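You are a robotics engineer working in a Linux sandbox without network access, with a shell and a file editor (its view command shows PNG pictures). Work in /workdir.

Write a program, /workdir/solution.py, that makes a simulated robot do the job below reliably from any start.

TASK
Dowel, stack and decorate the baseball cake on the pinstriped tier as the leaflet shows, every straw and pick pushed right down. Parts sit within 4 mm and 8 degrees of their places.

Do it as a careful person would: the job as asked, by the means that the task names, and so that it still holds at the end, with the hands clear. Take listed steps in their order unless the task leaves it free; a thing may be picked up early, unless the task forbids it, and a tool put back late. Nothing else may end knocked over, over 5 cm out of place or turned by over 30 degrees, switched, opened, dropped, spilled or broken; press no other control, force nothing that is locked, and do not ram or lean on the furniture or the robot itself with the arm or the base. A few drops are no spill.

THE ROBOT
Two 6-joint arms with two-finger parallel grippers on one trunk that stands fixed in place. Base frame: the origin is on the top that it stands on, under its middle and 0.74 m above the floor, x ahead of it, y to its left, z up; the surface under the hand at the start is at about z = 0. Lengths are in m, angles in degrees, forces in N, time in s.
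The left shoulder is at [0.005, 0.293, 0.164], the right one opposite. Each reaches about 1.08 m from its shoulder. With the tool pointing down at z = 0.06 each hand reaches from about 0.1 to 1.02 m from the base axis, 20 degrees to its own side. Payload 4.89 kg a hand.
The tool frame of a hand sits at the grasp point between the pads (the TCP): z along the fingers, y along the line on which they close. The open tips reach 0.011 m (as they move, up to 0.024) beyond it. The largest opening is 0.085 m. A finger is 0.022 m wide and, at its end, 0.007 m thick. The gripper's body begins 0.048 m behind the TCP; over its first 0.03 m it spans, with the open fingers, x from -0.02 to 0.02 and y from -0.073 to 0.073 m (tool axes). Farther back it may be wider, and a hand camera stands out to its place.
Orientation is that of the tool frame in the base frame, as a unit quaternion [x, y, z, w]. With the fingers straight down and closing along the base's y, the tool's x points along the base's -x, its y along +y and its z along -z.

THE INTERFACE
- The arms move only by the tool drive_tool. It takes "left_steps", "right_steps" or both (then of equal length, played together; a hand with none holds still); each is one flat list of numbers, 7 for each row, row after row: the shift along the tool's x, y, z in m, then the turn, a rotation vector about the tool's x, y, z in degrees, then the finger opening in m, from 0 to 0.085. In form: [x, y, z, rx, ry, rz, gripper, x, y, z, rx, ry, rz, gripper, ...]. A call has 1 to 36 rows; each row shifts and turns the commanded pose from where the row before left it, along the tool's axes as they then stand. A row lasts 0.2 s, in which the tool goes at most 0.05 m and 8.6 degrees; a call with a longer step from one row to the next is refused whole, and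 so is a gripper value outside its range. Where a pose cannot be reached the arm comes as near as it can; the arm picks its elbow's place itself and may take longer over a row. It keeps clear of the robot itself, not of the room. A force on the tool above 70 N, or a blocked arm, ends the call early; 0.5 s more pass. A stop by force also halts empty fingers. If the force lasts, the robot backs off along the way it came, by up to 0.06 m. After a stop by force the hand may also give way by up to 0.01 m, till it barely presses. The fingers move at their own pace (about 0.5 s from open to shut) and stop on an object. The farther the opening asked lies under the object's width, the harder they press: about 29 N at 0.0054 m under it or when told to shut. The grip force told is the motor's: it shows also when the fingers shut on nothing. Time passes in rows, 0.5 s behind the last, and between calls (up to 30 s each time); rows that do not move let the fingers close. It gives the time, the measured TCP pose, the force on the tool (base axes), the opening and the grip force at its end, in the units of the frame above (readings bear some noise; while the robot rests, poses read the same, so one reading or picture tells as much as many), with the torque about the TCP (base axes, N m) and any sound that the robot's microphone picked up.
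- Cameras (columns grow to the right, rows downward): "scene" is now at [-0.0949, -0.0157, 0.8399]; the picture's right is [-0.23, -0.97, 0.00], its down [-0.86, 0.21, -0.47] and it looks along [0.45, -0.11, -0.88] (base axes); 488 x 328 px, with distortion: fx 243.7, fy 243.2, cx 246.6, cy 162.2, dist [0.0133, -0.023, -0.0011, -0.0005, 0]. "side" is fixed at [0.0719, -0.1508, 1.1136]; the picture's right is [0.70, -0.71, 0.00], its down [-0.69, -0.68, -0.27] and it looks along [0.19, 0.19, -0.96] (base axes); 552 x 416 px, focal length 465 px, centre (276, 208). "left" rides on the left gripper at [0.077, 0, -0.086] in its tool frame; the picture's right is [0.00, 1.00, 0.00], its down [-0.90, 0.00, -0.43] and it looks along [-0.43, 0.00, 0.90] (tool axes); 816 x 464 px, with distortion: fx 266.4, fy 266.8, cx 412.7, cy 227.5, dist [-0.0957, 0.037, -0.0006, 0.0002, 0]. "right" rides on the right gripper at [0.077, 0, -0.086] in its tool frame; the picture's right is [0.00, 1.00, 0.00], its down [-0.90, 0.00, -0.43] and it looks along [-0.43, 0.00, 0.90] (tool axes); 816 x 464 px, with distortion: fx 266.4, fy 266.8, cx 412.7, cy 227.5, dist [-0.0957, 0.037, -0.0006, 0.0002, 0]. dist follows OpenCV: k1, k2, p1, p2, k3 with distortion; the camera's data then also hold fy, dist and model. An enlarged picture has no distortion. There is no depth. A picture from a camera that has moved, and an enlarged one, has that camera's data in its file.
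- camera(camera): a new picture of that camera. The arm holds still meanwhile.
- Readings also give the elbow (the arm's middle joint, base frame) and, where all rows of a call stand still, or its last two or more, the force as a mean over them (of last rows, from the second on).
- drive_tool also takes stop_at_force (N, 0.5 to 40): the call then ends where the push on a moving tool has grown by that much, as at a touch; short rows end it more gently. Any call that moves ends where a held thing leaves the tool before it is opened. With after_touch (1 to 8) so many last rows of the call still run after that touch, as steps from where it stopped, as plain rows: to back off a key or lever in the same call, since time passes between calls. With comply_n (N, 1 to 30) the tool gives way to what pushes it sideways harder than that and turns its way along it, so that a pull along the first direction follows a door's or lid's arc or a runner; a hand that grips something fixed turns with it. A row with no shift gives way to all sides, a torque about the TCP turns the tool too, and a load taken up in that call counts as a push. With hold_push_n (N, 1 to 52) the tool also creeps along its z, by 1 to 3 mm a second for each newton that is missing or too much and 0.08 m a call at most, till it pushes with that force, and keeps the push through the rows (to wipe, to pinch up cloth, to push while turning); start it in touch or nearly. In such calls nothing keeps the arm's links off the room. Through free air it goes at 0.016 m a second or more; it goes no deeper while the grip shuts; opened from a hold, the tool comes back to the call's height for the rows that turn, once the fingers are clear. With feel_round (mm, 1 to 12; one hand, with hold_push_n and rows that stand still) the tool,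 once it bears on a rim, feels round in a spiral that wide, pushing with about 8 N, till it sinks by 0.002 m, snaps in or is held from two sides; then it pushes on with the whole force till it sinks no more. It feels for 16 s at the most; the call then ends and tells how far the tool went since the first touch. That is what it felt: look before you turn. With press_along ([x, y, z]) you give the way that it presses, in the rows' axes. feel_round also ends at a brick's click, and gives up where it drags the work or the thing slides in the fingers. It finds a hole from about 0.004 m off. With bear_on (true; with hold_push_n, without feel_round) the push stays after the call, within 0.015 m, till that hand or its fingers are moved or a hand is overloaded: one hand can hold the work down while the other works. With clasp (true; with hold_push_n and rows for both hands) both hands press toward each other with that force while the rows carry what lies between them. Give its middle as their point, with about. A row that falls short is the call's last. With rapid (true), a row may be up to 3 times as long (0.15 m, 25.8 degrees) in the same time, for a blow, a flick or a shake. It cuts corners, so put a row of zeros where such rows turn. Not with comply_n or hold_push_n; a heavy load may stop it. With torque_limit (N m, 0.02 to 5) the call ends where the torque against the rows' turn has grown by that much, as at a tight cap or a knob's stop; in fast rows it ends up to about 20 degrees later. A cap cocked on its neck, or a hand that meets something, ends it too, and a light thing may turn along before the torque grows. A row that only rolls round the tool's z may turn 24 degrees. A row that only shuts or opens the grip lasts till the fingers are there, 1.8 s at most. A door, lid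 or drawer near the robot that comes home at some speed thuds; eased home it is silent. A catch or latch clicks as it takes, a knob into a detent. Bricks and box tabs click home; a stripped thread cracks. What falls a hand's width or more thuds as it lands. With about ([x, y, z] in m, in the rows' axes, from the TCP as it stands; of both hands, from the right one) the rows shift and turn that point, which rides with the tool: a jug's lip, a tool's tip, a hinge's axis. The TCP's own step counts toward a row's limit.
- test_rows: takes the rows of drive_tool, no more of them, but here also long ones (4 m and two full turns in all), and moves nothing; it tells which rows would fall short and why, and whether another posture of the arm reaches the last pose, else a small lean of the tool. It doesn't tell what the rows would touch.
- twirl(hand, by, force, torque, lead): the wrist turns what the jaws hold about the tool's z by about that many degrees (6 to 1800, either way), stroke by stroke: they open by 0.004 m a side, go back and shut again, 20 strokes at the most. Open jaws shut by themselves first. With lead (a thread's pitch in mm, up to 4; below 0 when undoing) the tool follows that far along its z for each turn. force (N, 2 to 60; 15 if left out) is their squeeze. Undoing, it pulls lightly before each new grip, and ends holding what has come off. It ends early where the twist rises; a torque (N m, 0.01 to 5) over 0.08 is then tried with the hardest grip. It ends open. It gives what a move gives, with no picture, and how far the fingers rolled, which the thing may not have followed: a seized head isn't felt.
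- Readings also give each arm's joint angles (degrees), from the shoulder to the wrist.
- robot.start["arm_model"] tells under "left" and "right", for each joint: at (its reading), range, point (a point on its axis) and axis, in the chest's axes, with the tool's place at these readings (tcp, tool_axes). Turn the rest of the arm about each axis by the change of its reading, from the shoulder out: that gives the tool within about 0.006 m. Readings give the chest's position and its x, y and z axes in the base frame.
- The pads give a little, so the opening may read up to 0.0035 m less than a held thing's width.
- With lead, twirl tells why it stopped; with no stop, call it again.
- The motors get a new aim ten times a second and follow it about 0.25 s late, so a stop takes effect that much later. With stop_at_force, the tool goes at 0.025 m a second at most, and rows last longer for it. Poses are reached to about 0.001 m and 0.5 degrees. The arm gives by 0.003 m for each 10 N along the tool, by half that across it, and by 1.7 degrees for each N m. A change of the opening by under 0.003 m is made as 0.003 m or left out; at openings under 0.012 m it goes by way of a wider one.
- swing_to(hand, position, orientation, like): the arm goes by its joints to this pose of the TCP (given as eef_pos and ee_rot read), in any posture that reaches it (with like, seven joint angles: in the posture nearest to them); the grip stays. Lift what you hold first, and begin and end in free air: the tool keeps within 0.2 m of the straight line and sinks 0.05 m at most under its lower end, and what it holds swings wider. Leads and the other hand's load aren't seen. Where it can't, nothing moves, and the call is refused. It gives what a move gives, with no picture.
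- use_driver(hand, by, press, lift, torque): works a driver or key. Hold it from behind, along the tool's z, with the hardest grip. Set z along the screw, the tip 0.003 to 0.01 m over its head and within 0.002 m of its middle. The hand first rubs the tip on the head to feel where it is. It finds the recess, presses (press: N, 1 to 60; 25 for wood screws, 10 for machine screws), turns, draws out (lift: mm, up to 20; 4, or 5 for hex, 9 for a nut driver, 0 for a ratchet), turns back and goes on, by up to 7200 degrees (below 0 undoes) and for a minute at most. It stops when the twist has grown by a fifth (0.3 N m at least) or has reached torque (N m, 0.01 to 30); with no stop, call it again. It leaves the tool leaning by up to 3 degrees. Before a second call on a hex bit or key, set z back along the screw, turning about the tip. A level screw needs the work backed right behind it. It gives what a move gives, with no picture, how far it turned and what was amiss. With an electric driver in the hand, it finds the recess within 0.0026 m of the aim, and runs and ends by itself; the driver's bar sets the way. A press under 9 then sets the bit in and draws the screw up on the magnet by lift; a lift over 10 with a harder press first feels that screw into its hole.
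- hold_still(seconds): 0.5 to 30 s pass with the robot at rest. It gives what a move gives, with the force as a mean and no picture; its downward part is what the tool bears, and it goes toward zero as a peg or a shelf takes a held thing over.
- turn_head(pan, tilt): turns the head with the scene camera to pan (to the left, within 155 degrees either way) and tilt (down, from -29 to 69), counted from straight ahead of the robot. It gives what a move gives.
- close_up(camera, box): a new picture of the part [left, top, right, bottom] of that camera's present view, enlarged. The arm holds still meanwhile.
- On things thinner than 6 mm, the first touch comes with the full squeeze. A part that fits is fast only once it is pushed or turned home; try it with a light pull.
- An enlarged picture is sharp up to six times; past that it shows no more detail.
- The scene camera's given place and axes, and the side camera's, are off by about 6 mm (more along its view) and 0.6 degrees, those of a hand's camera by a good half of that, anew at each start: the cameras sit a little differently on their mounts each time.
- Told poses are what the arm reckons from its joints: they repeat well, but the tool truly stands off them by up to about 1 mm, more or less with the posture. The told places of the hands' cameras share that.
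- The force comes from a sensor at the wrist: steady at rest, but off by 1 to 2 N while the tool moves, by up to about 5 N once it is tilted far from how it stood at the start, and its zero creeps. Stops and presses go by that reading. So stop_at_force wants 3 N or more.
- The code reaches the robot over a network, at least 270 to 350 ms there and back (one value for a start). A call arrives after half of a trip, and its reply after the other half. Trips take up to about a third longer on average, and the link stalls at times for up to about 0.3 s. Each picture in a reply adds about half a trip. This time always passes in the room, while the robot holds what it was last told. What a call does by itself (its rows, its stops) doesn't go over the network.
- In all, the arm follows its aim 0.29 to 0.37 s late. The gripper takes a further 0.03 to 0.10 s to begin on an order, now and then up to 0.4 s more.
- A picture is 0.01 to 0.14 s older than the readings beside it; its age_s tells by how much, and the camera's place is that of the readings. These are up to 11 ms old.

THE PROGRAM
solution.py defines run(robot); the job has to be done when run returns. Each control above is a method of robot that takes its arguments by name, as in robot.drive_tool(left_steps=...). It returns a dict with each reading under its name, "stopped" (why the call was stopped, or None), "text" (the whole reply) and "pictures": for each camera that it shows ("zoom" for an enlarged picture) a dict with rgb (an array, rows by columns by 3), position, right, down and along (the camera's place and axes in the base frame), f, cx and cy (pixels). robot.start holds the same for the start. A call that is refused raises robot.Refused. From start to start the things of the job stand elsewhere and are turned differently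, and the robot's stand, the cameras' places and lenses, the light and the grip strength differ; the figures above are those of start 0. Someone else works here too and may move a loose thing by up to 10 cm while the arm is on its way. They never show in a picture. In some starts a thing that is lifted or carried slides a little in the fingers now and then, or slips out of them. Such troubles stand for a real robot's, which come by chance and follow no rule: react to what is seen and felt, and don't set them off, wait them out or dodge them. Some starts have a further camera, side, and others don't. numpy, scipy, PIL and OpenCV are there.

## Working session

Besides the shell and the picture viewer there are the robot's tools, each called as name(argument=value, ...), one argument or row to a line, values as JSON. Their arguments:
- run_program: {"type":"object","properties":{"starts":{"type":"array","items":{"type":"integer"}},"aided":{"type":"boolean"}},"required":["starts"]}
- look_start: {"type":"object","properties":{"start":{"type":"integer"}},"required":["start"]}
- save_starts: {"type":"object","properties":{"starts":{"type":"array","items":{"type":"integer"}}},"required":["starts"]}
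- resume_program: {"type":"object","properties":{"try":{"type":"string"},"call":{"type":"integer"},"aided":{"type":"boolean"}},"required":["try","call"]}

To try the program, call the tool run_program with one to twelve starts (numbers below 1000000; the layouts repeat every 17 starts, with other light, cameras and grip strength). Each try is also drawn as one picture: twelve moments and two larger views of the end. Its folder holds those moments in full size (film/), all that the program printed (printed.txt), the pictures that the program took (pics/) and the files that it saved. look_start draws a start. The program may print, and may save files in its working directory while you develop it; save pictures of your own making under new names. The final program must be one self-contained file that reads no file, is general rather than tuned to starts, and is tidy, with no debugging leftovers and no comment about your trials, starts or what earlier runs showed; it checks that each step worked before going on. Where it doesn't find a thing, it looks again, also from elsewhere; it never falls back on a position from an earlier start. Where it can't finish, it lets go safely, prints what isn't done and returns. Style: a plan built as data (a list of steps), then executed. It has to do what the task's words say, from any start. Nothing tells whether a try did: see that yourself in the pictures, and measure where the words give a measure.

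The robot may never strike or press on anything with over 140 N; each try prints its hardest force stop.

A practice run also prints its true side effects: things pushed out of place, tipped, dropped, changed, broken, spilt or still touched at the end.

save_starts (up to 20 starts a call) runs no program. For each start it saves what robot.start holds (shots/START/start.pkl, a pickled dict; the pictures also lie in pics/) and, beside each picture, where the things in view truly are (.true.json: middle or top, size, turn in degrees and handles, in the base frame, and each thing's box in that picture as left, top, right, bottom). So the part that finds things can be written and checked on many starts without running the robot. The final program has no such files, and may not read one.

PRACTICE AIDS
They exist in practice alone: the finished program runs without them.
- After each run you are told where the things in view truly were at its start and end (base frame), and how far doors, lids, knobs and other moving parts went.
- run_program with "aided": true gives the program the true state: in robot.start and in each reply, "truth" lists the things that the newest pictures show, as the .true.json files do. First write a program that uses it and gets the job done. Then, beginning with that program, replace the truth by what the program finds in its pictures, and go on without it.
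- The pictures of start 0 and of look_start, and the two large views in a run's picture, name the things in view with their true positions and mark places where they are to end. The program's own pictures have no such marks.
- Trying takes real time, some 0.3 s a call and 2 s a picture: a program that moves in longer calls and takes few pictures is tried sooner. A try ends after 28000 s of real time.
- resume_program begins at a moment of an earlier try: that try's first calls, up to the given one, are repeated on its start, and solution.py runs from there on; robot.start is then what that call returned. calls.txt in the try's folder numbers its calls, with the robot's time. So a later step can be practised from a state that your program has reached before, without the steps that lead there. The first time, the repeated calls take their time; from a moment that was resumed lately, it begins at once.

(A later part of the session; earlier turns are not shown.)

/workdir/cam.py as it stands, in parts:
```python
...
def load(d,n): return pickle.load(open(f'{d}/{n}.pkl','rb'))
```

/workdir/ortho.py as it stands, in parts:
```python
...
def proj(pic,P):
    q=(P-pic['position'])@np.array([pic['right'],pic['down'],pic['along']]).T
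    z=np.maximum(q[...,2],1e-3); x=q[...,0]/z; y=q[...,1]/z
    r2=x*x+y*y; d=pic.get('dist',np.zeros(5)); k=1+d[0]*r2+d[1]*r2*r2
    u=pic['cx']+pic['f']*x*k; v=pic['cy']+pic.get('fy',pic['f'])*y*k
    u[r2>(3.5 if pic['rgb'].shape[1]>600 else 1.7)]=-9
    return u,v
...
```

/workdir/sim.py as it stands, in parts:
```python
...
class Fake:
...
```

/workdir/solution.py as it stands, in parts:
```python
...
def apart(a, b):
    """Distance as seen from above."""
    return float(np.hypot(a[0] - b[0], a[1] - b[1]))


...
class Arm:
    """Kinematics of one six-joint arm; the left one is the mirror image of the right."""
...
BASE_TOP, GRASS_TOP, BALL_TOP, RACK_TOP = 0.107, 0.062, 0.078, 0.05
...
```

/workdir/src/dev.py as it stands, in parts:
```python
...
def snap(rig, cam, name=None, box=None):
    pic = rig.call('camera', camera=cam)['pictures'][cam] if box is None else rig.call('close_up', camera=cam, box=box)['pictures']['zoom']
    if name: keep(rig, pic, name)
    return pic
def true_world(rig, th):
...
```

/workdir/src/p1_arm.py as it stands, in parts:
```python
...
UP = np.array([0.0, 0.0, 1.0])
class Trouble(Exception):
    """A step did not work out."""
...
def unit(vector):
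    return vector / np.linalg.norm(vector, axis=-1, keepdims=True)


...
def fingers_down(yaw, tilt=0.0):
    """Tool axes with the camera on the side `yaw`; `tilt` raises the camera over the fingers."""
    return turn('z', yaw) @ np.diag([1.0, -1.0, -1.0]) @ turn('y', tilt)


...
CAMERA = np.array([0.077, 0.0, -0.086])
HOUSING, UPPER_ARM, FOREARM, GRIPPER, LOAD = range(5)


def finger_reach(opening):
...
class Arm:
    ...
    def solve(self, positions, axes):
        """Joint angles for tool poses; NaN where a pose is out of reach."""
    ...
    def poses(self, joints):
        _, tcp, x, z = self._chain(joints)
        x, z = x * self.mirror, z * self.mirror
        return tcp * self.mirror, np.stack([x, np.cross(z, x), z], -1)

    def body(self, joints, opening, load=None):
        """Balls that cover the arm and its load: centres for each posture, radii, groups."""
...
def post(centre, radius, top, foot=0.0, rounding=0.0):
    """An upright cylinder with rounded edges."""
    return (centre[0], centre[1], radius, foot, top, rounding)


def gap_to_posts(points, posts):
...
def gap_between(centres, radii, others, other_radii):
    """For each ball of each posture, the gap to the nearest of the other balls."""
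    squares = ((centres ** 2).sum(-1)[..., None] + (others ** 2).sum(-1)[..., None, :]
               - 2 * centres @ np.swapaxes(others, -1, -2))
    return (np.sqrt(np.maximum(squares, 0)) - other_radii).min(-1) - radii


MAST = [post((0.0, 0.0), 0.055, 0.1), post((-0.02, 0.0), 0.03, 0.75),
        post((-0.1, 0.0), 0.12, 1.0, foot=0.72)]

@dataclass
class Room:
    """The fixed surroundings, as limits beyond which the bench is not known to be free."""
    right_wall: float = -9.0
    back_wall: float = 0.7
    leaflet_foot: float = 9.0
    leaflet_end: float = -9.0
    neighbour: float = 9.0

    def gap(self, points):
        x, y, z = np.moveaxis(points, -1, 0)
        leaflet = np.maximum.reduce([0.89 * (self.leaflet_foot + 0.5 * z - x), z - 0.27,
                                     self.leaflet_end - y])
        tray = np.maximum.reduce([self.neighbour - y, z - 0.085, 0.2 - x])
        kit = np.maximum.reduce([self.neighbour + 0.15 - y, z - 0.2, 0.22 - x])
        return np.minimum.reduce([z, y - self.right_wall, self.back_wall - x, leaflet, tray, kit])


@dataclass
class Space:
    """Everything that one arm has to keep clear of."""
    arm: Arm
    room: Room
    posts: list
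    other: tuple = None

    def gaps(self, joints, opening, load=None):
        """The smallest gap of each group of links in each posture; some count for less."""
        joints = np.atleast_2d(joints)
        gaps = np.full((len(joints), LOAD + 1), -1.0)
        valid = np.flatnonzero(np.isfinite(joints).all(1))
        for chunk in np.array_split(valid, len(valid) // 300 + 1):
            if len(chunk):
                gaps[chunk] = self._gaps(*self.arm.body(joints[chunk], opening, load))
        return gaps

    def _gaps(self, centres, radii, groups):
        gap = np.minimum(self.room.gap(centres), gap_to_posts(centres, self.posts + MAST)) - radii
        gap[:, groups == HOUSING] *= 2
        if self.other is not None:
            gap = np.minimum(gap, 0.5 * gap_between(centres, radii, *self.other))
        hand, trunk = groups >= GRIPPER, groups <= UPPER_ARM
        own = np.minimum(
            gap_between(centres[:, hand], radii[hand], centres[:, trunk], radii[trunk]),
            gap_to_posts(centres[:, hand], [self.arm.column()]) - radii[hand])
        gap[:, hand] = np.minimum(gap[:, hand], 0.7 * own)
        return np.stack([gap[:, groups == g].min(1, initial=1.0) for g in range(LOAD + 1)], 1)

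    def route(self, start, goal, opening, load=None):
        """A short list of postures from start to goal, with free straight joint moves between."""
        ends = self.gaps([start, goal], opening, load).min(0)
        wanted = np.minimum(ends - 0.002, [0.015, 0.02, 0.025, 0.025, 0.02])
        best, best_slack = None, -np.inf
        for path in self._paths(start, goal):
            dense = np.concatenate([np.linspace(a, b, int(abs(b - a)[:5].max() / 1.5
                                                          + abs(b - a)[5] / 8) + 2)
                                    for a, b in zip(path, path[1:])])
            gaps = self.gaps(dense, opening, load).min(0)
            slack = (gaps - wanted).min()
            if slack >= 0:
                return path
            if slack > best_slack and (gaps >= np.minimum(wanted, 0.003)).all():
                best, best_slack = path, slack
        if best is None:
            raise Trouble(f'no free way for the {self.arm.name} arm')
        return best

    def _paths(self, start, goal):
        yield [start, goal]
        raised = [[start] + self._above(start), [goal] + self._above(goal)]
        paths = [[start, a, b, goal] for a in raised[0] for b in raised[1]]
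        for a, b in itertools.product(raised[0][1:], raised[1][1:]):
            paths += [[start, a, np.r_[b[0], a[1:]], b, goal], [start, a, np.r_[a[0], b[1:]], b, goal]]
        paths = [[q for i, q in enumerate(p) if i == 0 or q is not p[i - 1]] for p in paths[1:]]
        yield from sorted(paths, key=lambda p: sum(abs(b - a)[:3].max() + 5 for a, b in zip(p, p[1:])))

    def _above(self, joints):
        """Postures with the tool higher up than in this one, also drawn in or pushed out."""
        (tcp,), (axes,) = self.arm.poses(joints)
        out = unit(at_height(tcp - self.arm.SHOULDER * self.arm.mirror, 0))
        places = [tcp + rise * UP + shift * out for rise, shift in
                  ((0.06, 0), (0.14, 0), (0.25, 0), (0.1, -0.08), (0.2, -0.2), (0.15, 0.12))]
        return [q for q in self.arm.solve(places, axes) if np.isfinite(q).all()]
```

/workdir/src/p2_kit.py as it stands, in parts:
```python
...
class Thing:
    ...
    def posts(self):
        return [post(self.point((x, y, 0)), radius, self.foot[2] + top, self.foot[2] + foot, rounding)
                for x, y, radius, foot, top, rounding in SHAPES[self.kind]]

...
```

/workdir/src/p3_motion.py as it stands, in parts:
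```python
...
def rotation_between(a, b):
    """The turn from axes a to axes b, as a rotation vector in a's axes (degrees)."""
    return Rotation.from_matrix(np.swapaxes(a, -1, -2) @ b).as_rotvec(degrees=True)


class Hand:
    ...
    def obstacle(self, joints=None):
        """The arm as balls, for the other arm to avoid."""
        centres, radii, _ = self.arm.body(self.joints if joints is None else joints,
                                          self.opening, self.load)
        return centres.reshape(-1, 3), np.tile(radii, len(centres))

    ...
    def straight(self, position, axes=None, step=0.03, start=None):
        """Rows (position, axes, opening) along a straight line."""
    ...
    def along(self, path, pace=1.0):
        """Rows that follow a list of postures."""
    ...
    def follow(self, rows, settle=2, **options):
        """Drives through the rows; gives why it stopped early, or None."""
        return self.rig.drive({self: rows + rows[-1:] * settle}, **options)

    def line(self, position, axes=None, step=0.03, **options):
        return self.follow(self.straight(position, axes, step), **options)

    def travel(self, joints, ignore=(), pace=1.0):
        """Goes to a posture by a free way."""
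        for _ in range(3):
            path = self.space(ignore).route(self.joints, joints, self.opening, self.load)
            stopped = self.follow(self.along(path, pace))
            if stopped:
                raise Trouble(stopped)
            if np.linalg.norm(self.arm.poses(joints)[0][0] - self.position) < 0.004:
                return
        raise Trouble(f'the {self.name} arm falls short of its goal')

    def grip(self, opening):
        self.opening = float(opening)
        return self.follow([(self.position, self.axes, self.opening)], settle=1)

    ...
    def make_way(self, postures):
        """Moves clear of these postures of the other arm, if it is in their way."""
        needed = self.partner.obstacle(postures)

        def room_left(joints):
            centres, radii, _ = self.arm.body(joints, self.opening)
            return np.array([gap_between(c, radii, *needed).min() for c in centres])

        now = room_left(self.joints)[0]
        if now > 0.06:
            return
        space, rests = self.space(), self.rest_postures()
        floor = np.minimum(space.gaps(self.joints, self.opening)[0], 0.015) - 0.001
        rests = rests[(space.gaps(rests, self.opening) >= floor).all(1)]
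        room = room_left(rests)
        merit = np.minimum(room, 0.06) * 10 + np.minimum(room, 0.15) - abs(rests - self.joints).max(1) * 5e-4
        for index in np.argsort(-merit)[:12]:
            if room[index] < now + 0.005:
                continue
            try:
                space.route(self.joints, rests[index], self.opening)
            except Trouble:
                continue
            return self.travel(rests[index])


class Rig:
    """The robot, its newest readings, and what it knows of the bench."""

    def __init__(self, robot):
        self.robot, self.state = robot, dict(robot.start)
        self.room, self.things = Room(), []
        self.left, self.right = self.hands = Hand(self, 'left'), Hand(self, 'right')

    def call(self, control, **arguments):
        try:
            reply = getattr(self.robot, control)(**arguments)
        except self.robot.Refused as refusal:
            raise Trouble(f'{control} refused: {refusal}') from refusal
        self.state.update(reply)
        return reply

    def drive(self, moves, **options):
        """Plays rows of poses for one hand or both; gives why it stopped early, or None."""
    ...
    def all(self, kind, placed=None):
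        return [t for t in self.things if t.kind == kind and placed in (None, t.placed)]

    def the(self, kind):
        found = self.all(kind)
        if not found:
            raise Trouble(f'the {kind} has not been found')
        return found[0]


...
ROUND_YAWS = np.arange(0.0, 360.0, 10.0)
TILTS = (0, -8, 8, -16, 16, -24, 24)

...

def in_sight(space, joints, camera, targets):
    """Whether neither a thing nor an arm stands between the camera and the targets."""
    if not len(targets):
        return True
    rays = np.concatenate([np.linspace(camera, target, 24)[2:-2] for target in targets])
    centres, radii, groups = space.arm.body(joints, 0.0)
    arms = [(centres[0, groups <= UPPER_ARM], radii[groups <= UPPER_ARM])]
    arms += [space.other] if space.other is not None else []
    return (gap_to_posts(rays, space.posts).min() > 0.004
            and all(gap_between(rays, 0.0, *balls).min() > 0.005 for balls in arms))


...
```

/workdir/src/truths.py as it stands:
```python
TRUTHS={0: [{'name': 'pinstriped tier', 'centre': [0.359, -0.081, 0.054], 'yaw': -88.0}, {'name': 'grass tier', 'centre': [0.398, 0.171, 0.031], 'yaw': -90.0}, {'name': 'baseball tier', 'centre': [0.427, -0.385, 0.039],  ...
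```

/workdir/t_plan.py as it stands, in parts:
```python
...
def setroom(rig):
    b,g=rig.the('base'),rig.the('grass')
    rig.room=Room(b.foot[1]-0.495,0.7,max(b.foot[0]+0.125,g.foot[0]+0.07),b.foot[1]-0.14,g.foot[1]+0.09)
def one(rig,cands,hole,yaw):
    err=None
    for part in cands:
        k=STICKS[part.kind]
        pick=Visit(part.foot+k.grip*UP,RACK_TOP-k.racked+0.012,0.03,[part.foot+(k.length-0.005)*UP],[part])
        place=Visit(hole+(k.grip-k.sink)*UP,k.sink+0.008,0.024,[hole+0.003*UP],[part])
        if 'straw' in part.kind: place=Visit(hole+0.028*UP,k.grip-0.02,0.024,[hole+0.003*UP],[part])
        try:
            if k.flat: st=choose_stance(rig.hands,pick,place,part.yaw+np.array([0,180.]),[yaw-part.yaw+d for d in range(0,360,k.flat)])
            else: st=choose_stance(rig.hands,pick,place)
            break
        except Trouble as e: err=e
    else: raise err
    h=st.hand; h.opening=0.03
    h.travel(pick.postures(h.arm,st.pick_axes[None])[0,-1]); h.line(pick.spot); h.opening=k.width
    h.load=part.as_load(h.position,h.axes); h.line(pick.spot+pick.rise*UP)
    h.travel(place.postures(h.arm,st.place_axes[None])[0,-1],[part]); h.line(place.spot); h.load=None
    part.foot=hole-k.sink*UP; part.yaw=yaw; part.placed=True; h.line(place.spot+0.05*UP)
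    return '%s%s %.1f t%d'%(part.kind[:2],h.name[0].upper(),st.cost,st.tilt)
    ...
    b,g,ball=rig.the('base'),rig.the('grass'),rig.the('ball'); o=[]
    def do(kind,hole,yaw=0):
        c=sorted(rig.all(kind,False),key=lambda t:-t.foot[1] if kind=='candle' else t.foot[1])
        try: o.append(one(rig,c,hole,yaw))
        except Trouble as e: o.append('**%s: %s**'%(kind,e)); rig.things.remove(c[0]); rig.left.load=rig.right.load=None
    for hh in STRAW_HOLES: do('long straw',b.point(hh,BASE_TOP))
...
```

```bash
cd /workdir; cat > e11.py <<'E'
def run(robot):
    rig = Rig(robot); R, L = rig.right, rig.left
    true_world(rig, TRUTHS[0])
    def test(h, qs, tag):
        P, A = h.arm.poses(np.array(qs, float)); p, a = h.position, h.axes; rows = []
        for g, ga in zip(P, A):
            rows += [*(a.T @ (g - p)), *rotation_between(a, ga), h.opening]; p, a = g, ga
        r = robot.test_rows(**{h.name + '_steps': [float(v) for v in rows]})
        print(tag, r['text'][:420].replace('\n', ' '))
    R.travel(np.array([70, -5, 30, 25, 90, 0.])); L.opening = 0.03
    L.travel(np.array([55, 35, 60, 95, 90, 0.]))
    for q2, q3 in ((30, 70), (45, 55), (62, 30)):
        qs = [[q1, q2, q3, q2 + q3, 90, 0] for q1 in range(60, 90, 1)]
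        test(L, qs, 'mast q2=%d' % q2)
        print('   mine', np.round(Space(L.arm, Room(), []).gaps(qs, 0.03)[::3, 1] * 1000))
    snap(rig, 'left', 'l0')
    L.travel(L.arm.solve([0.3, -0.1, 0.35], fingers_down(180, 25))[0]); 
    L.line(L.position, fingers_down(180, 70)); snap(rig, 'left', 'mast0')
    L.line(np.array([0.3, 0.1, 0.35]), fingers_down(180, 70)); snap(rig, 'left', 'mast1')
    L.line(np.array([0.3, -0.1, 0.35]), fingers_down(180, 0))
    R.travel(np.array([40, -5, 30, 25, 90, 0.]))
    for z, yaw in ((0.16, 70), (0.35, 70)):
        P = [np.array([x, -0.31, z]) for x in np.arange(0.25, 0.0, -0.008)]
        qs = L.arm.solve(P, fingers_down(yaw, 0)); qs = qs[np.isfinite(qs).all(1)]
        test(L, qs, 'hand z=%.2f' % z)
        c, r, g = L.arm.body(qs, 0.03); gap = gap_between(c, r, *R.obstacle())
        print('   mine', np.round(gap.min(1)[::2] * 1000), np.round(Space(L.arm, Room(), []).gaps(qs, 0.03)[::2, 1] * 1000))
E
cat src/p1_arm.py src/p2_kit.py src/p3_motion.py src/dev.py src/truths.py e11.py > solution.py
```

```text
(no output)
```

run_program(
  starts=[0],
)

```text
start 0: the program ran to its end; ended at 27 s after 15 calls; force stops 0; side effects: none; picture: runs/017_start0/film.png
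truly, at the start (base frame, m): pinstriped tier middle [0.359, -0.081, 0.054], turned -88.0 degrees; grass tier middle [0.398, 0.171, 0.031], turned -90.0 degrees; baseball tier middle [0.427, -0.385, 0.039], turned -58.0 degrees; long dowel straw middle [0.157, 0.104, 0.067], turned 93.0 degrees; long dowel straw middle [0.197, 0.199, 0.067], turned 93.0 degrees; long dowel straw middle [0.2, 0.153, 0.067], turned 93.0 degrees; long dowel straw middle [0.203, 0.107, 0.067], turned 93.0 degrees; short dowel straw middle [0.148, 0.242, 0.049], turned 93.0 degrees; short dowel straw middle [0.151, 0.196, 0.049], turned 93.0 degrees; short dowel straw middle [0.154, 0.15, 0.049], turned 93.0 degrees; centre rod middle [0.194, 0.245, 0.099], turned 93.0 degrees; bat candle middle [0.159, -0.284, 0.063], turned 118.0 degrees; bat candle middle [0.181, -0.325, 0.063], turned 118.0 degrees; bat candle middle [0.202, -0.365, 0.063], turned 118.0 degrees; bat candle middle [0.224, -0.406, 0.063], turned 118.0 degrees; bat candle middle [0.221, -0.303, 0.063], turned 118.0 degrees
truly, at the end (base frame, m): pinstriped tier middle [0.359, -0.081, 0.054], turned -88.0 degrees; grass tier middle [0.398, 0.171, 0.031], turned -90.0 degrees; baseball tier middle [0.427, -0.385, 0.039], turned -58.0 degrees; long dowel straw middle [0.157, 0.104, 0.067], turned 93.0 degrees; long dowel straw middle [0.197, 0.199, 0.067], turned 93.0 degrees; long dowel straw middle [0.2, 0.153, 0.067], turned 93.0 degrees; long dowel straw middle [0.203, 0.107, 0.067], turned 93.0 degrees; short dowel straw middle [0.148, 0.242, 0.049], turned 93.0 degrees; short dowel straw middle [0.151, 0.196, 0.049], turned 93.0 degrees; short dowel straw middle [0.154, 0.15, 0.049], turned 93.0 degrees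; centre rod middle [0.194, 0.245, 0.099], turned 93.0 degrees; bat candle middle [0.159, -0.284, 0.063], turned 118.0 degrees; bat candle middle [0.181, -0.325, 0.063], turned 118.0 degrees; bat candle middle [0.202, -0.365, 0.063], turned 118.0 degrees; bat candle middle [0.224, -0.406, 0.063], turned 118.0 degrees; bat candle middle [0.221, -0.303, 0.063], turned 118.0 degrees
mast q2=30 left hand would fall short: row 27, 28, 29, 30 (row 27: the arm would meet the other arm; short by 0.005 m and 0.0 degrees; another posture of the arm reaches the last pose)
   mine [70. 66. 64. 64. 66. 69. 74. 80. 87. 96.]
mast q2=45 left hand would fall short: row 14, 15, 16, 17, 18, 19, 20, 21, 22, 23, 24, 25, 26, 27, 28, 29, 30 (row 14: the arm would meet the other arm; short by 0.01 m and 1.0 degrees; no clear posture reaches the last pose from here)
   mine [ 33.  19.   7.  -2.  -9. -13. -12.  -8.  -0.  10.]
mast q2=62 left hand would fall short: row 12, 13, 14, 15, 16, 17, 18, 19, 20, 21, 22, 23, 24, 25, 26, 27, 28, 29, 30 (row 12: the arm would meet the robot's body; short by 0.011 m and 1.0 degrees; no clear posture reaches the last pose from here)
   mine [ 31.  15.  -1. -22. -42. -61. -77. -82. -73. -56.]
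hand z=0.16 left hand would fall short: row 20, 21, 22, 23, 24, 25, 26, 27, 28, 29, 30, 31, 32 (row 20: the arm would meet the other arm; short by 0.008 m and 0.0 degrees; no clear posture reaches the last pose from here)
   mine [125. 112.  99.  85.  70.  54.  38.  23.   7.  -8. -23. -38. -52. -64. -72. -76.] [30. 30. 30. 31. 32. 33. 35. 37. 39. 41. 43. 45. 48. 50. 53. 55.]
hand z=0.35 left hand would fall short: row 24, 25, 26, 27, 28, 29, 30, 31, 32 (row 24: the arm would meet the other arm; short by 0.008 m and 0.0 degrees; no clear posture reaches the last pose from here)
   mine [ 48.  45.  44.  45.  45.  44.  44.  37.  22.   7.  -7. -21. -35. -46. -55. -62.] [30. 31. 33. 35. 37. 39. 42. 44. 47. 49. 52. 55. 57. 60. 62. 64.]
```

```bash
cd /workdir; python3 - <<'E'
import pickle,cv2,numpy as np
from ortho import proj
ims=[]
for n in('mast0','mast1'):
    d=pickle.load(open(f'runs/017_start0/{n}.pkl','rb')); pic=d['pic']; im=pic['rgb'][:,:,::-1].copy()
    for x,col in((0,(0,0,255)),(-0.02,(0,255,0))):
        P=np.array([[x,0,z] for z in np.arange(0,0.8,0.05)]); u,v=proj(pic,P)
        for a,b in zip(u,v): cv2.circle(im,(int(a),int(b)),2,col,-1)
    ims.append(im)
cv2.imwrite('v/a.png',np.hstack(ims))
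E
```

```text
(no output)
```

View /workdir/v/a.png

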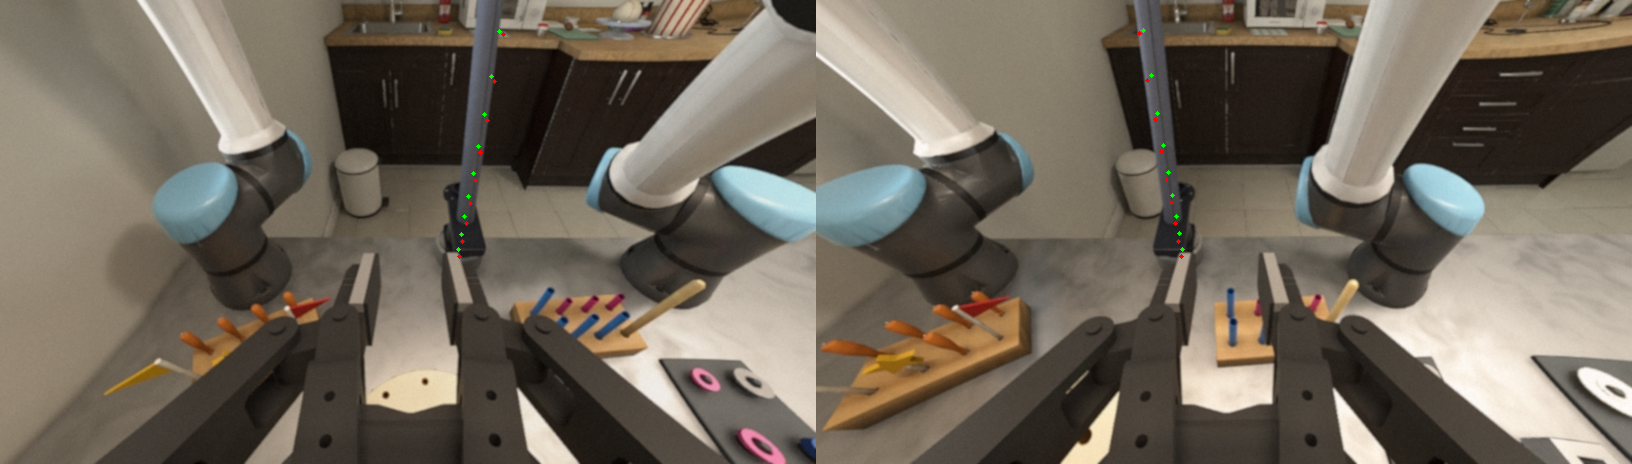

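```bash
cd /workdir; python3 - <<'E'
s=open('src/p1_arm.py').read()
old=s[s.index("MAST = ["):s.index("@dataclass\nclass Room")]
s=s.replace(old,'''MAST = [post((0.0, 0.0), 0.055, 0.1), post((-0.03, 0.0), 0.028, 0.25), post((-0.055, 0.0), 0.032, 0.5),
        post((-0.09, 0.0), 0.035, 0.75), post((-0.1, 0.0), 0.12, 1.0, foot=0.72)]


''')
s=s.replace("gap = np.minimum(gap, 0.5 * gap_between(centres, radii, *self.other))","gap = np.minimum(gap, 0.6 * gap_between(centres, radii, *self.other) + 0.004)")
s=s.replace("gap[:, hand] = np.minimum(gap[:, hand], 0.7 * own)","gap[:, hand] = np.minimum(gap[:, hand], 0.7 * own + 0.004)")
s=s.replace('''    def route(self, start''','''    def shoulder_gap(self, start, goals):
        """The smallest gap that the shoulder passes when the first joint turns to each goal."""
        turns = np.arange(-180, 181)
        centres, radii, groups = self.arm.body([(start + t, 0, 90, 90, 90, 0) for t in turns], 0.0)
        housing = groups == HOUSING
        gap = 2 * (gap_to_posts(centres[:, housing], self.posts) - radii[housing]).min(1)
        passed = np.r_[np.minimum.accumulate(gap[180::-1])[:0:-1], np.minimum.accumulate(gap[180:])]
        passed = np.where(passed > gap[180] - 0.002, gap, passed)
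        return np.interp(np.nan_to_num(goals) - start, turns, passed)

    def route(self, start''')
s=s.replace("if slack > best_slack and (gaps >= np.minimum(wanted, 0.003)).all():","if slack > best_slack and (gaps >= np.minimum(wanted, LEAST_GAP)).all():")
s=s.replace("HOUSING, UPPER_ARM, FOREARM, GRIPPER, LOAD = range(5)\n","HOUSING, UPPER_ARM, FOREARM, GRIPPER, LOAD = range(5)\nLEAST_GAP = np.array([-0.001, 0.002, 0.002, 0.002, 0.002])\n")
open('src/p1_arm.py','w').write(s)
s=open('src/p3_motion.py').read()
old=s[s.index("@dataclass\nclass Visit"):s.index("def in_sight")]
s=s.replace(old,'''@dataclass
class Visit:
    """An upright stroke of the tool, with what the camera has to see from its top."""
    spot: np.ndarray            # TCP at the lower end
    rise: float
    opening: float
    sights: list                # points that must be in view from the top
    ignore: list = field(default_factory=list)
    onto: Thing = None          # the finger tips may come right down to this thing
    aside: float = 0.0          # the TCP stands this far from the spot toward the camera's side

    def tcp(self, axes):
        return self.spot + self.aside * unit(axes[..., 0] * [1, 1, 0])

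    def postures(self, arm, axes):
        """Joint angles by orientation and level."""
        levels = self.tcp(axes)[:, None] + np.outer(np.linspace(0, self.rise, 3), UP)
        return arm.solve(levels.reshape(-1, 3), np.repeat(axes, 3, axis=0)).reshape(len(axes), 3, 6)

    def costs(self, hand, axes, partner=True):
        """For each orientation: 0 with room to spare, rising as it gets tight; inf if blocked."""
        joints = self.postures(hand.arm, axes)
        space = hand.space(self.ignore, partner)
        shoulder = space.shoulder_gap(hand.joints[0], joints[:, 0, 0])
        if self.onto:
            space = hand.space([*self.ignore, self.onto], partner)
            space.posts += [(x, y, r, foot, top - 0.016, 0) for x, y, r, foot, top, _ in self.onto.posts()]
        gap = space.gaps(joints.reshape(-1, 6), self.opening).reshape(len(axes), 3, -1).min(1)
        gap[:, HOUSING] = np.minimum(gap[:, HOUSING], shoulder)
        cost = ((np.maximum(0.015 - gap, 0) / 0.005) ** 2).sum(1)
        cost += np.maximum(30 - joints[:, :, 2].min(1), 0) / 10
        cost += np.maximum(abs(joints[:, :, 5]).max(1) - 155, 0) / 10
        cost[(gap < LEAST_GAP + 0.0005).any(1)] = np.inf
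        for index in np.flatnonzero(np.isfinite(cost)):
            camera = self.tcp(axes[index]) + self.rise * UP + axes[index] @ CAMERA
            if not in_sight(space, joints[index, -1], camera, self.sights):
                cost[index] += 8
        return np.where(np.isfinite(cost), cost, np.inf)


''')
s=s.replace("TILTS = (0, -8, 8, -16, 16, -24, 24)","TILTS = (0, -8, 8, -16, 16, -24, 24, -32, 32)")
open('src/p3_motion.py','w').write(s)
s=open('t_plan.py').read()
s=s.replace("k.grip-0.02,0.024,[hole+0.003*UP],[part])","k.grip-0.02,0.024,[hole+0.003*UP],[part],rig.the('base' if hole[2]<0.12 else 'grass'))")
s=s.replace("k.sink+0.008,0.024,[hole+0.003*UP],[part])","k.sink+0.008,0.024,[hole+0.003*UP],[part],rig.the('ball') if part.kind=='star' else None)")
s=s.replace("    def do(kind","    if s%17 in(4,8,12): b.foot=np.array({4:[.373,-.5,0],8:[.385,-.47,0],12:[.36,-.555,0]}[s]); rig.room.leaflet_foot=0.5\n    def do(kind")
open('t_plan.py','w').write(s)
E
export OMP_NUM_THREADS=1; (python3 t_plan.py 0 1 2 3 4 5 6 7 > v/o1.txt 2>&1 & python3 t_plan.py 8 9 10 11 12 13 14 15 16 > v/o2.txt 2>&1; wait); cat v/o1.txt v/o2.txt | sed 's/ 0\.[0-9] t0//g'
```

```text
0 loL|loL|loL|loL|roL|shL 3.0 t0|shL 3.0 t0|shL 3.0 t0|caR 3.6 t16|caR 2.9 t-8|caL 1.8 t-8|caL 2.5 t-8|caL 2.0 t-8|reR|yeR|stR rows 1046 13s
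1 loL|loL|loL|loL|roL|shL 3.0 t0|shL 3.0 t0|**short straw: no arm can get there**|caL 1.4 t-8|caL 1.8 t-8|**candle: no free way for the right arm**|caL 1.9 t-8|caL 1.1 t-8|reL|yeL|**star: no free way for the right arm** rows 824 14s
2 loL|loL|loL|loL|roL|shL 3.0 t0|shL 3.0 t0|shL 3.1 t0|caR 3.1 t16|caR 4.1 t-8|caR 2.8 t24|caR 3.4 t16|caR 3.3 t16|reR|yeR 1.1 t8|stR 1.0 t-8 rows 1006 13s
3 loL|loL|loL|loL|roL|shL 3.0 t0|shL 3.6 t8|shL 3.9 t16|caL 1.4 t-8|caL 3.0 t16|**candle: no free way for the right arm**|caL 1.9 t-8|caL 1.4 t-8|reL|yeR|stR 0.9 t-8 rows 969 11s
4 loR|loR|loR|loR|roR|shR 3.0 t0|shR 3.0 t0|**short straw: no arm can get there**|caR 8.2 t16|caR 2.3 t-8|caR 2.9 t-8|caR 2.3 t-8|caR 1.8 t-8|reR|yeR|stR rows 947 9s
5 loL|loL|loL|loL|roL|shL 3.0 t0|shL 3.0 t0|shL 3.0 t0|caL 1.4 t-8|caL 3.0 t16|caL 1.3 t-8|caL 3.6 t-16|caL 2.7 t16|**red pennant: no free way for the right arm**|yeL|stL rows 891 11s
6 loL|loL|loL|loL|roL|shL 3.0 t0|shL 2.9 t0|shL 3.0 t0|caL 1.2 t-8|caL 2.8 t-8|caL 2.4 t16|caL 2.0 t-8|caL 1.7 t-8|reL|**yellow pennant: no free way for the right arm**|**star: no free way for the right arm** rows 877 12s
7 loR|loR|loR|loL|roL|shR 2.9 t0|shL 2.9 t0|**short straw: no arm can get there**|caR 1.6 t-8|caR 3.2 t16|caR 1.4 t-8|caR 1.8 t-8|caR 1.6 t-8|reR|yeR|stR rows 1013 11s
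8 loR|loR|loR|loR|roR|shR 2.9 t0|shR 3.0 t0|shR 3.0 t0|caR 6.2 t0|caR 2.9 t16|caR 1.6 t-8|caR 1.6 t-8|caR 1.7 t-8|reR|yeR|stR rows 976 10s
9 loL|loL|loL|loL|roL|shL 3.0 t0|shL 3.0 t0|shL 3.1 t0|caR 1.6 t-8|caR 2.3 t-8|caR 1.6 t-8|caR 2.9 t-8|caR 1.7 t-8|reR|yeR|stR rows 1005 11s
10 loL|loL|loL|loL|roL|shL 3.0 t0|shL 3.0 t0|shL 3.1 t0|caR 2.4 t16|caR 2.8 t16|caR 2.0 t-8|caR 5.3 t24|caR 3.5 t-8|reR|yeR|stR 1.1 t8 rows 1133 19s
11 loL|loL|loL|loL|roL|shL 3.0 t0|shL 3.0 t0|shL 3.2 t0|caR 3.5 t16|caL 3.4 t-8|caR 2.3 t16|caR 3.5 t16|caR 1.3 t-8|reR|yeR|stR rows 1054 13s
12 loR|loR|loR|loR|roR|shR 2.9 t0|shR 3.0 t0|shR 3.0 t0|caR 3.3 t16|caR 3.3 t-8|caR 4.5 t0|caR 2.8 t-8|caR 1.8 t-8|reR 1.5 t8|yeR|stR rows 1106 12s
13 loL|loL|loL|loL|roL|shL 3.0 t0|shL 3.0 t0|shL 3.0 t0|caL 1.4 t-8|caL 3.5 t16|caR 1.6 t-8|caR 3.5 t16|caR 1.6 t-8|reR|yeR|stR rows 983 12s
14 loL|loL|loL|loL|roL|shL 3.0 t0|shL 3.0 t0|**short straw: no arm can get there**|caR 2.5 t16|caL 1.7 t-8|caR 1.8 t16|caR 4.8 t24|caR 7.3 t24|reR|yeR 1.3 t8|stR 1.6 t-16 rows 1008 11s
15 loL|loL|loL|loL|roL|shL 3.0 t0|shL 3.0 t0|shL 3.0 t0|caR 1.7 t-8|caR 2.1 t-8|caR 1.4 t-8|caR 4.5 t-24|caR 6.4 t16|reR|yeR 5.7 t24|stR 1.5 t16 rows 1017 12s
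16 loL|loL|loL|loL|roL|shL 3.0 t0|shL 3.0 t0|shR 4.8 t0|caL 1.5 t-8|caL 3.1 t16|**candle: no free way for the right arm**|caL 1.9 t-8|caL 1.1 t-8|**red pennant: no free way for the right arm**|yeR 1.6 t-8|stR rows 893 13s
```

```bash
cd /workdir; python3 - <<'E'
s=open('src/p1_arm.py').read()
old=s[s.index("    def route(self, start"):s.index("    def _above(")]
s=s.replace(old,'''    def route(self, start, goal, opening, load=None):
        """A short list of postures with free straight joint moves between, and its spare room."""
        ends = self.gaps([start, goal], opening, load).min(0)
        wanted = np.minimum(ends - 0.002, [0.015, 0.015, 0.02, 0.025, 0.02])
        legs = {}

        def leg(a, b):
            key = (a.tobytes(), b.tobytes())
            if key not in legs:
                legs[key] = self.gaps(densely([a, b]), opening, load).min(0)
            return legs[key]

        best, best_slack = None, -np.inf
        for path in self._paths(start, goal):
            gaps = np.min([leg(a, b) for a, b in zip(path, path[1:])], axis=0)
            slack = (gaps - wanted)[1:].min() + 0.2 * min(gaps[HOUSING] - wanted[HOUSING], 0)
            if slack > best_slack and (gaps >= np.minimum(wanted, LEAST_GAP)).all():
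                best, best_slack = path, slack
                if slack >= 0:
                    break
        return best, best_slack

    def _paths(self, start, goal):
        """Ways to try, the shortest first: direct, raised at either end, turning separately."""
        paths = []
        for a, b in itertools.product([start] + self._above(start), [goal] + self._above(goal)):
            for middle in ([], [np.r_[b[0], a[1:]]], [np.r_[a[0], b[1:]]], [np.r_[a[:5], b[5]]],
                           [np.r_[b[:5], a[5]]]):
                path = [start, a, *middle, b, goal]
                paths.append([q for i, q in enumerate(path) if i == 0 or q is not path[i - 1]])
        return sorted(paths, key=lambda p: sum(abs(b - a).max() + 5 for a, b in zip(p, p[1:])))

''')
s=s.replace('''@dataclass
class Space:''','''def densely(path):
    """Postures close together along a path."""
    return np.concatenate([np.linspace(a, b, int(abs(b - a)[:5].max() / 1.5 + abs(b - a)[5] / 8) + 2)
                           for a, b in zip(path, path[1:])])


@dataclass
class Space:''')
open('src/p1_arm.py','w').write(s)
s=open('src/p3_motion.py').read()
old=s[s.index("    def travel(self"):s.index("    def grip(self")]
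s=s.replace(old,'''    def way_to(self, joints, ignore=(), partner=True):
        return self.space(ignore, partner).route(self.joints, joints, self.opening, self.load)

    def travel(self, joints, ignore=(), pace=1.0):
        """Goes to a posture by a free way; the other arm makes way if it has to."""
        for _ in range(3):
            path, slack = self.way_to(joints, ignore)
            if slack < -0.003:
                alone, better = self.way_to(joints, ignore, partner=False)
                if better > slack + 0.002:
                    self.partner.make_way(densely(alone)[::-3])
                    path, slack = self.way_to(joints, ignore)
            if path is None:
                raise Trouble(f'no free way for the {self.name} arm')
            stopped = self.follow(self.along(path, pace))
            if stopped:
                raise Trouble(stopped)
            if np.linalg.norm(self.arm.poses(joints)[0][0] - self.position) < 0.004:
                return
        raise Trouble(f'the {self.name} arm falls short of its goal')

''')
old=s[s.index("        for index in np.argsort(-merit)"):s.index("class Rig")]
s=s.replace(old,'''        for index in [i for i in np.argsort(-merit) if room[i] > now + 0.005][:8]:
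            path, _ = self.way_to(rests[index])
            if path is not None:
                stopped = self.follow(self.along(path))
                if stopped:
                    raise Trouble(stopped)
                return


''')
s=s.replace("        room = room_left(rests)\n","        rests = rests[space.shoulder_gap(self.joints[0], rests[:, 0]) >= min(floor[HOUSING], 0.005)]\n        room = room_left(rests)\n")
open('src/p3_motion.py','w').write(s)
s=open('t_plan.py').read()
s=s.replace("g.foot[1]+0.09)","max(g.foot[1]+0.09,rig.all('rack')[0].foot[1]+0.13))")
s=s.replace("except Trouble as e: o.append('**%s: %s**'%(kind,e));","except Trouble as e: o.append('**%s: %s %s %s**'%(kind,e,rig.left.joints.round(),rig.right.joints.round()));")
open('t_plan.py','w').write(s)
E
export OMP_NUM_THREADS=1; (python3 t_plan.py 0 1 2 3 4 5 6 7 > v/o1.txt 2>&1 & python3 t_plan.py 8 9 10 11 12 13 14 15 16 > v/o2.txt 2>&1; wait); cat v/o1.txt v/o2.txt | sed 's/ [0-4]\.[0-9] t[-0-9]*//g'
```

```text
0 loL|loL|loL|loL|roL|shL|shL|shL|caR|caR|caL|caL|caL|reR|yeR|stR rows 1061 12s
1 loL|loL|loL|loL|roL|shL|shL|shL|caL|caL|caR|caL|caL|reL|yeL|stR rows 1057 14s
2 loL|loL|loL|loL|roL|shL|shL|shL|caR|caR|caR|caR|caR|reR|yeR|stR rows 1004 12s
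3 loL|loL|loL|loL|roL|shL|shL|shL|caL|caL|caR|caL|caL|reR|yeR|stR rows 1051 13s
4 loR|loR|loR|loR|roR|shR|shR|shR|caR 8.0 t16|caR|caR|caR|caR|reR|yeR|stR rows 1001 13s
5 loL|loL|loL|loL|roL|shL|shL|shL|caL|caL|caL|caL|caL|reR|yeL|stL rows 981 13s
6 loL|loL|loL|loL|roL|shL|shL|shL|caL|caL|caL|caL|caL|reL|**yellow pennant: no free way for the right arm [ 4. 10. 55. 65. 90. 90.] [52. -5. 30. 25. 90.  1.]**|stR rows 958 12s
7 loR|loR|loR|loL|roL|shR|shL|shL|caR|caR|caR|caR|caR|reR|yeR|stR rows 1067 11s
8 loR|loR|loR|loR|roR|shR|shR|shR|caR 6.2 t0|caR|caR|caR|caR|reR|yeR|stR rows 972 11s
9 loL|loL|loL|loL|roL|shL|shL|shL|caR|caR|caR|caR|caR|reR|yeR|stR rows 1007 10s
10 loL|loL|loL|loL|roL|shL|shL|shL|caR|caR|caR|caR 5.3 t24|caR|reR|yeR|stR rows 1095 14s
11 loL|loL|loL|loL|roL|shL|shL|shL|caR|caL|caR|caR|caR|reR|yeR|stR rows 1049 15s
12 loR|loR|loR|loR|roR|shR|shR|shR|caR|caR|caR|caR|caR|reR|yeR|stR rows 1097 15s
13 loL|loL|loL|loL|roL|shL|shL|shL|caL|caL|caR|caR|caR|reR|yeR|stR rows 978 14s
14 loL|loL|loL|loL|roL|shL|shL|shL|caR|caL|caR|caR|caR 7.3 t24|reR|yeR|stR rows 1046 11s
15 loL|loL|loL|loL|roL|shL|shL|shL|caR|caR|caR|caR|caR 6.4 t16|reR|yeR 5.7 t24|stR rows 1019 12s
16 loL|loL|loL|loL|roL|shL|shL|shL|caL|caL|caR|caL|caL|reR|yeR|stR rows 1028 13s
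```

```bash
cd /workdir; cat > src/p4_view.py <<'E'


# ---------------------------------------------------------------- cameras

CAMERA_AXES = np.array([[0.0, 1.0, 0.0], [-0.902, 0.0, -0.432], [-0.432, 0.0, 0.902]])
CLEAR_RAY = np.array([-np.sin(np.radians(10)), 0.0, np.cos(np.radians(10))])


class View:
    """A picture with its camera's geometry; a hand's is corrected by what is known of its mount."""

    def __init__(self, picture, hand=None):
        self.rgb = np.ascontiguousarray(picture['rgb'])
        self.focus = np.array([picture['f'], picture.get('fy', picture['f'])], float)
        self.middle = np.array([picture['cx'], picture['cy']], float)
        self.lens = np.array(picture.get('dist', np.zeros(5)), float)
        self.told = (np.array(picture['position'], float),
                     np.array([picture['right'], picture['down'], picture['along']], float))
        self.origin, self.axes = self.told
        if hand:
            self.tcp, self.tool, self.opening = hand.position, hand.axes, hand.width
            self.remount(hand.mount)

    def remount(self, mount):
        """Applies a shift (m) and a turn (rad) of the camera, both in the tool's axes."""
        self.origin = self.told[0] + self.tool @ mount[:3]
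        self.axes = self.told[1] @ Rotation.from_rotvec(self.tool @ mount[3:]).as_matrix().T

    def project(self, points):
        local = (np.asarray(points, float) - self.origin) @ self.axes.T
        flat = local[..., :2] / np.maximum(local[..., 2:], 1e-3)
        square = np.minimum((flat ** 2).sum(-1, keepdims=True), 4.0)
        return self.middle + self.focus * flat * (1 + self.lens[0] * square + self.lens[1] * square ** 2)

    def rays(self, pixels):
        bent = flat = (np.asarray(pixels, float) - self.middle) / self.focus
        for _ in range(8):
            square = (flat ** 2).sum(-1, keepdims=True)
            flat = bent / (1 + self.lens[0] * square + self.lens[1] * square ** 2)
        return flat @ self.axes[:2] + self.axes[2]

    def on_level(self, pixels, z):
        rays = self.rays(pixels)
        return self.origin + rays * (z - self.origin[2]) / rays[..., 2:]

    def pixel_size(self, point):
        return float((point - self.origin) @ self.axes[2] / self.focus[0])

    def holds(self, points, border=2):
        pixels = self.project(points)
        return ((pixels >= border) & (pixels < np.array(self.rgb.shape[1::-1]) - border)).all(-1)

    def sample(self, image, points):
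        """The values of an image of this view where the points appear."""
        pixels = self.project(points).astype(np.float32)
        flat = pixels.reshape(-1, 2)
        table = np.resize(flat, (len(flat) // 1000 + 1, 1000, 2))
        values = cv2.remap(image, table, None, cv2.INTER_LINEAR, borderMode=cv2.BORDER_REPLICATE)
        return values.reshape(-1, *image.shape[2:])[:len(flat)].reshape(*pixels.shape[:-1], *image.shape[2:])


def picture(rig, camera):
    hand = next((h for h in rig.hands if h.name == camera), None)
    return View(rig.call('camera', camera=camera)['pictures'][camera], hand)


def close_up(hand, points, margin):
    """An enlarged picture that holds the points and `margin` metres around them."""
    lens = hand.rig.lenses[hand.name]
    axes = CAMERA_AXES @ hand.axes.T
    wide = View(dict(lens, position=hand.position + hand.axes @ CAMERA,
                     right=axes[0], down=axes[1], along=axes[2]), hand)
    points = np.atleast_2d(points)
    pixels, pad = wide.project(points), margin / wide.pixel_size(points.mean(0))
    low, high = pixels.min(0) - pad, pixels.max(0) + pad
    size = np.array(wide.rgb.shape[1::-1], float)
    box = size * np.clip(((high - low) / size).max(), 1 / 6, 1)
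    corner = np.clip((low + high - box) / 2, 0, size - box)
    return zoom(hand, [*corner, *(corner + box)])


def zoom(hand, box):
    reply = hand.rig.call('close_up', camera=hand.name, box=[int(round(v)) for v in box])
    return View(reply['pictures']['zoom'], hand)


def viewpoint(hand, target, distance, yaws, tilts, ignore, partner):
    """The cheapest posture that has the target in the part of the picture clear of the fingers."""
    best = (np.inf, None)
    for rank, tilt in enumerate(tilts):
        if best[0] <= rank:
            break
        offset = -fingers_down(0, tilt) @ (CAMERA + distance * CLEAR_RAY)
        visit = Visit(target + offset[2] * UP, 0.0, hand.opening, [target], aside=offset[0], unseen=ignore)
        axes = np.array([fingers_down(yaw, tilt) for yaw in yaws])
        joints = visit.postures(hand.arm, axes)[:, 0]
        cost = visit.costs(hand, axes, partner) + rank + np.nan_to_num(abs(joints - hand.joints)).max(1) / 100
        if cost.min() < best[0]:
            best = (cost.min(), joints[cost.argmin()])
    return best


def go_and_look(hands, target, distance, yaws=ROUND_YAWS, tilts=(10, 20, 0, 30, -10, 42, -22), ignore=()):
    """Takes one of the hands to where its camera sees the target; gives that hand."""
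    options = [(*viewpoint(hand, target, distance, yaws, tilts, ignore, False), hand) for hand in hands]
    for cost, joints, hand in sorted(
            options, key=lambda o: o[0] + 6 * apart(target, Arm.SHOULDER * o[2].arm.mirror)):
        if np.isfinite(cost):
            hand.partner.make_way(np.linspace(hand.joints, joints, 8))
            cost, joints = viewpoint(hand, target, distance, yaws, tilts, ignore, True)
        if np.isfinite(cost):
            hand.travel(joints)
            return hand
    raise Trouble('no camera can get there')
E
python3 - <<'E'
s=open('/workdir/src/p3_motion.py').read()
s=s.replace("""    aside: float = 0.0          # the TCP stands this far from the spot toward the camera's side
""","""    aside: float = 0.0          # the TCP stands this far from the spot toward the camera's side
    unseen: list = ()           # further things that do not count as hiding the sights
""")
s=s.replace("""        for index in np.flatnonzero(np.isfinite(cost)):
            camera""","""        space = hand.space([*self.ignore, *self.unseen], partner)
        for index in np.flatnonzero(np.isfinite(cost)):
            camera""")
s=s.replace("""        self.room, self.things = Room(), []
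""","""        self.room, self.things = Room(), []
        self.lenses = robot.start['pictures']
""")
open('/workdir/src/p3_motion.py','w').write(s)
E
cat >> src/dev.py <<'E'
def keepv(view, name, **more):
    d = dict(view.__dict__); d['rgb'] = cv2.imencode('.png', view.rgb[:, :, ::-1])[1]
    pickle.dump(dict(view=d, **more), open(name + '.pkl', 'wb'))
def which(rig):
    p = rig.left.position
    return min(STARTS, key=lambda s: np.linalg.norm(STARTS[s] - p))
E
python3 - <<'E'
import pickle
open('/workdir/src/truths.py','a').write('STARTS='+repr({s:[float(v) for v in pickle.load(open(f'/workdir/shots/{s}/start.pkl','rb'))['left_eef_pos']] for s in range(17)})+'\n')
E
cat > e12.py <<'E'
def run(robot):
    rig = Rig(robot); R, L = rig.right, rig.left
    s = which(rig); true_world(rig, TRUTHS[s])
    rig.room.neighbour = max(rig.room.neighbour, rig.all('rack')[0].foot[1] + 0.13)
    rig.drive({h: (lambda r: r + r[-1:] * 2)(h.straight(np.array([0.47, h.position[1], 0.4]), fingers_down(180, 25))) for h in rig.hands})
    for h in rig.hands:
        keepv(picture(rig, h.name), 'first_' + h.name)
        keepv(zoom(h, [20, 50, 428, 282]), 'firstA_' + h.name); keepv(zoom(h, [388, 50, 796, 282]), 'firstB_' + h.name)
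    keepv(picture(rig, 'scene'), 'first_scene')
    b, g, ball = rig.the('base'), rig.the('grass'), rig.the('ball')
    def look(name, hands, thing, z, d, m, **k):
        try:
            t = thing.foot + z * UP; h = go_and_look(hands, t, d, ignore=[x for x in rig.things if apart(x.foot, t) < 0.09], **k)
            keepv(close_up(h, t, m), name + '_' + h.name); return h
        except Trouble as e: print(name, e)
    for k, h in enumerate((L, R)):
        for i, (yaw, d) in enumerate(((180, 0.27), (60, 0.2), (300, 0.2))):
            look('cal%d' % i, [h], b, BASE_TOP, d, 0.1, yaws=yaw + np.arange(-40., 41, 10))
        if k == 0:
            look('grass', rig.hands, g, GRASS_TOP, 0.22, 0.07)
            look('straws', rig.hands, rig.all('rack')[0], 0.08, 0.3, 0.12)
    look('ball', [R], ball, BALL_TOP, 0.2, 0.06)
    look('picks', rig.hands, rig.all('rack')[1], 0.08, 0.3, 0.13)
    t = np.array([0.56, b.foot[1] + 0.03, 0.05])
    h = go_and_look(rig.hands, t - [0.1, 0, 0], 0.3, yaws=np.array([180.]), tilts=(0, 10))
    keepv(close_up(h, t, 0.07), 'leaflet')
E
cat > mk.sh <<'E'
#!/bin/sh
cd /workdir; cat src/p[0-9]*.py src/dev.py src/truths.py "$@" > solution.py
E
chmod +x mk.sh; ./mk.sh e12.py; cat > t_fake.py <<'E'
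import sys
from sim import *
exec(open('solution.py').read())
keepv=lambda *a,**k:None; picture=zoom=close_up=lambda *a,**k:None
for s in (map(int,sys.argv[1:]) if len(sys.argv)>1 else range(17)):
    st=pickle.load(open(f'shots/{s}/start.pkl','rb')); fk=Fake(st,Arm); print('==',s)
    try: run(fk)
    except Trouble as e: print('TROUBLE',e)
    print('rows',fk.rows)
E
python3 t_fake.py 2>&1 | tr '\n' ' '
```

```text
== 0 rows 177 == 1 rows 202 == 2 rows 154 == 3 rows 175 == 4 rows 209 == 5 rows 156 == 6 rows 158 == 7 rows 179 == 8 rows 221 == 9 rows 160 == 10 rows 161 == 11 rows 162 == 12 ball no camera can get there rows 274 == 13 rows 202 == 14 rows 174 == 15 rows 160 == 16 rows 197 
```

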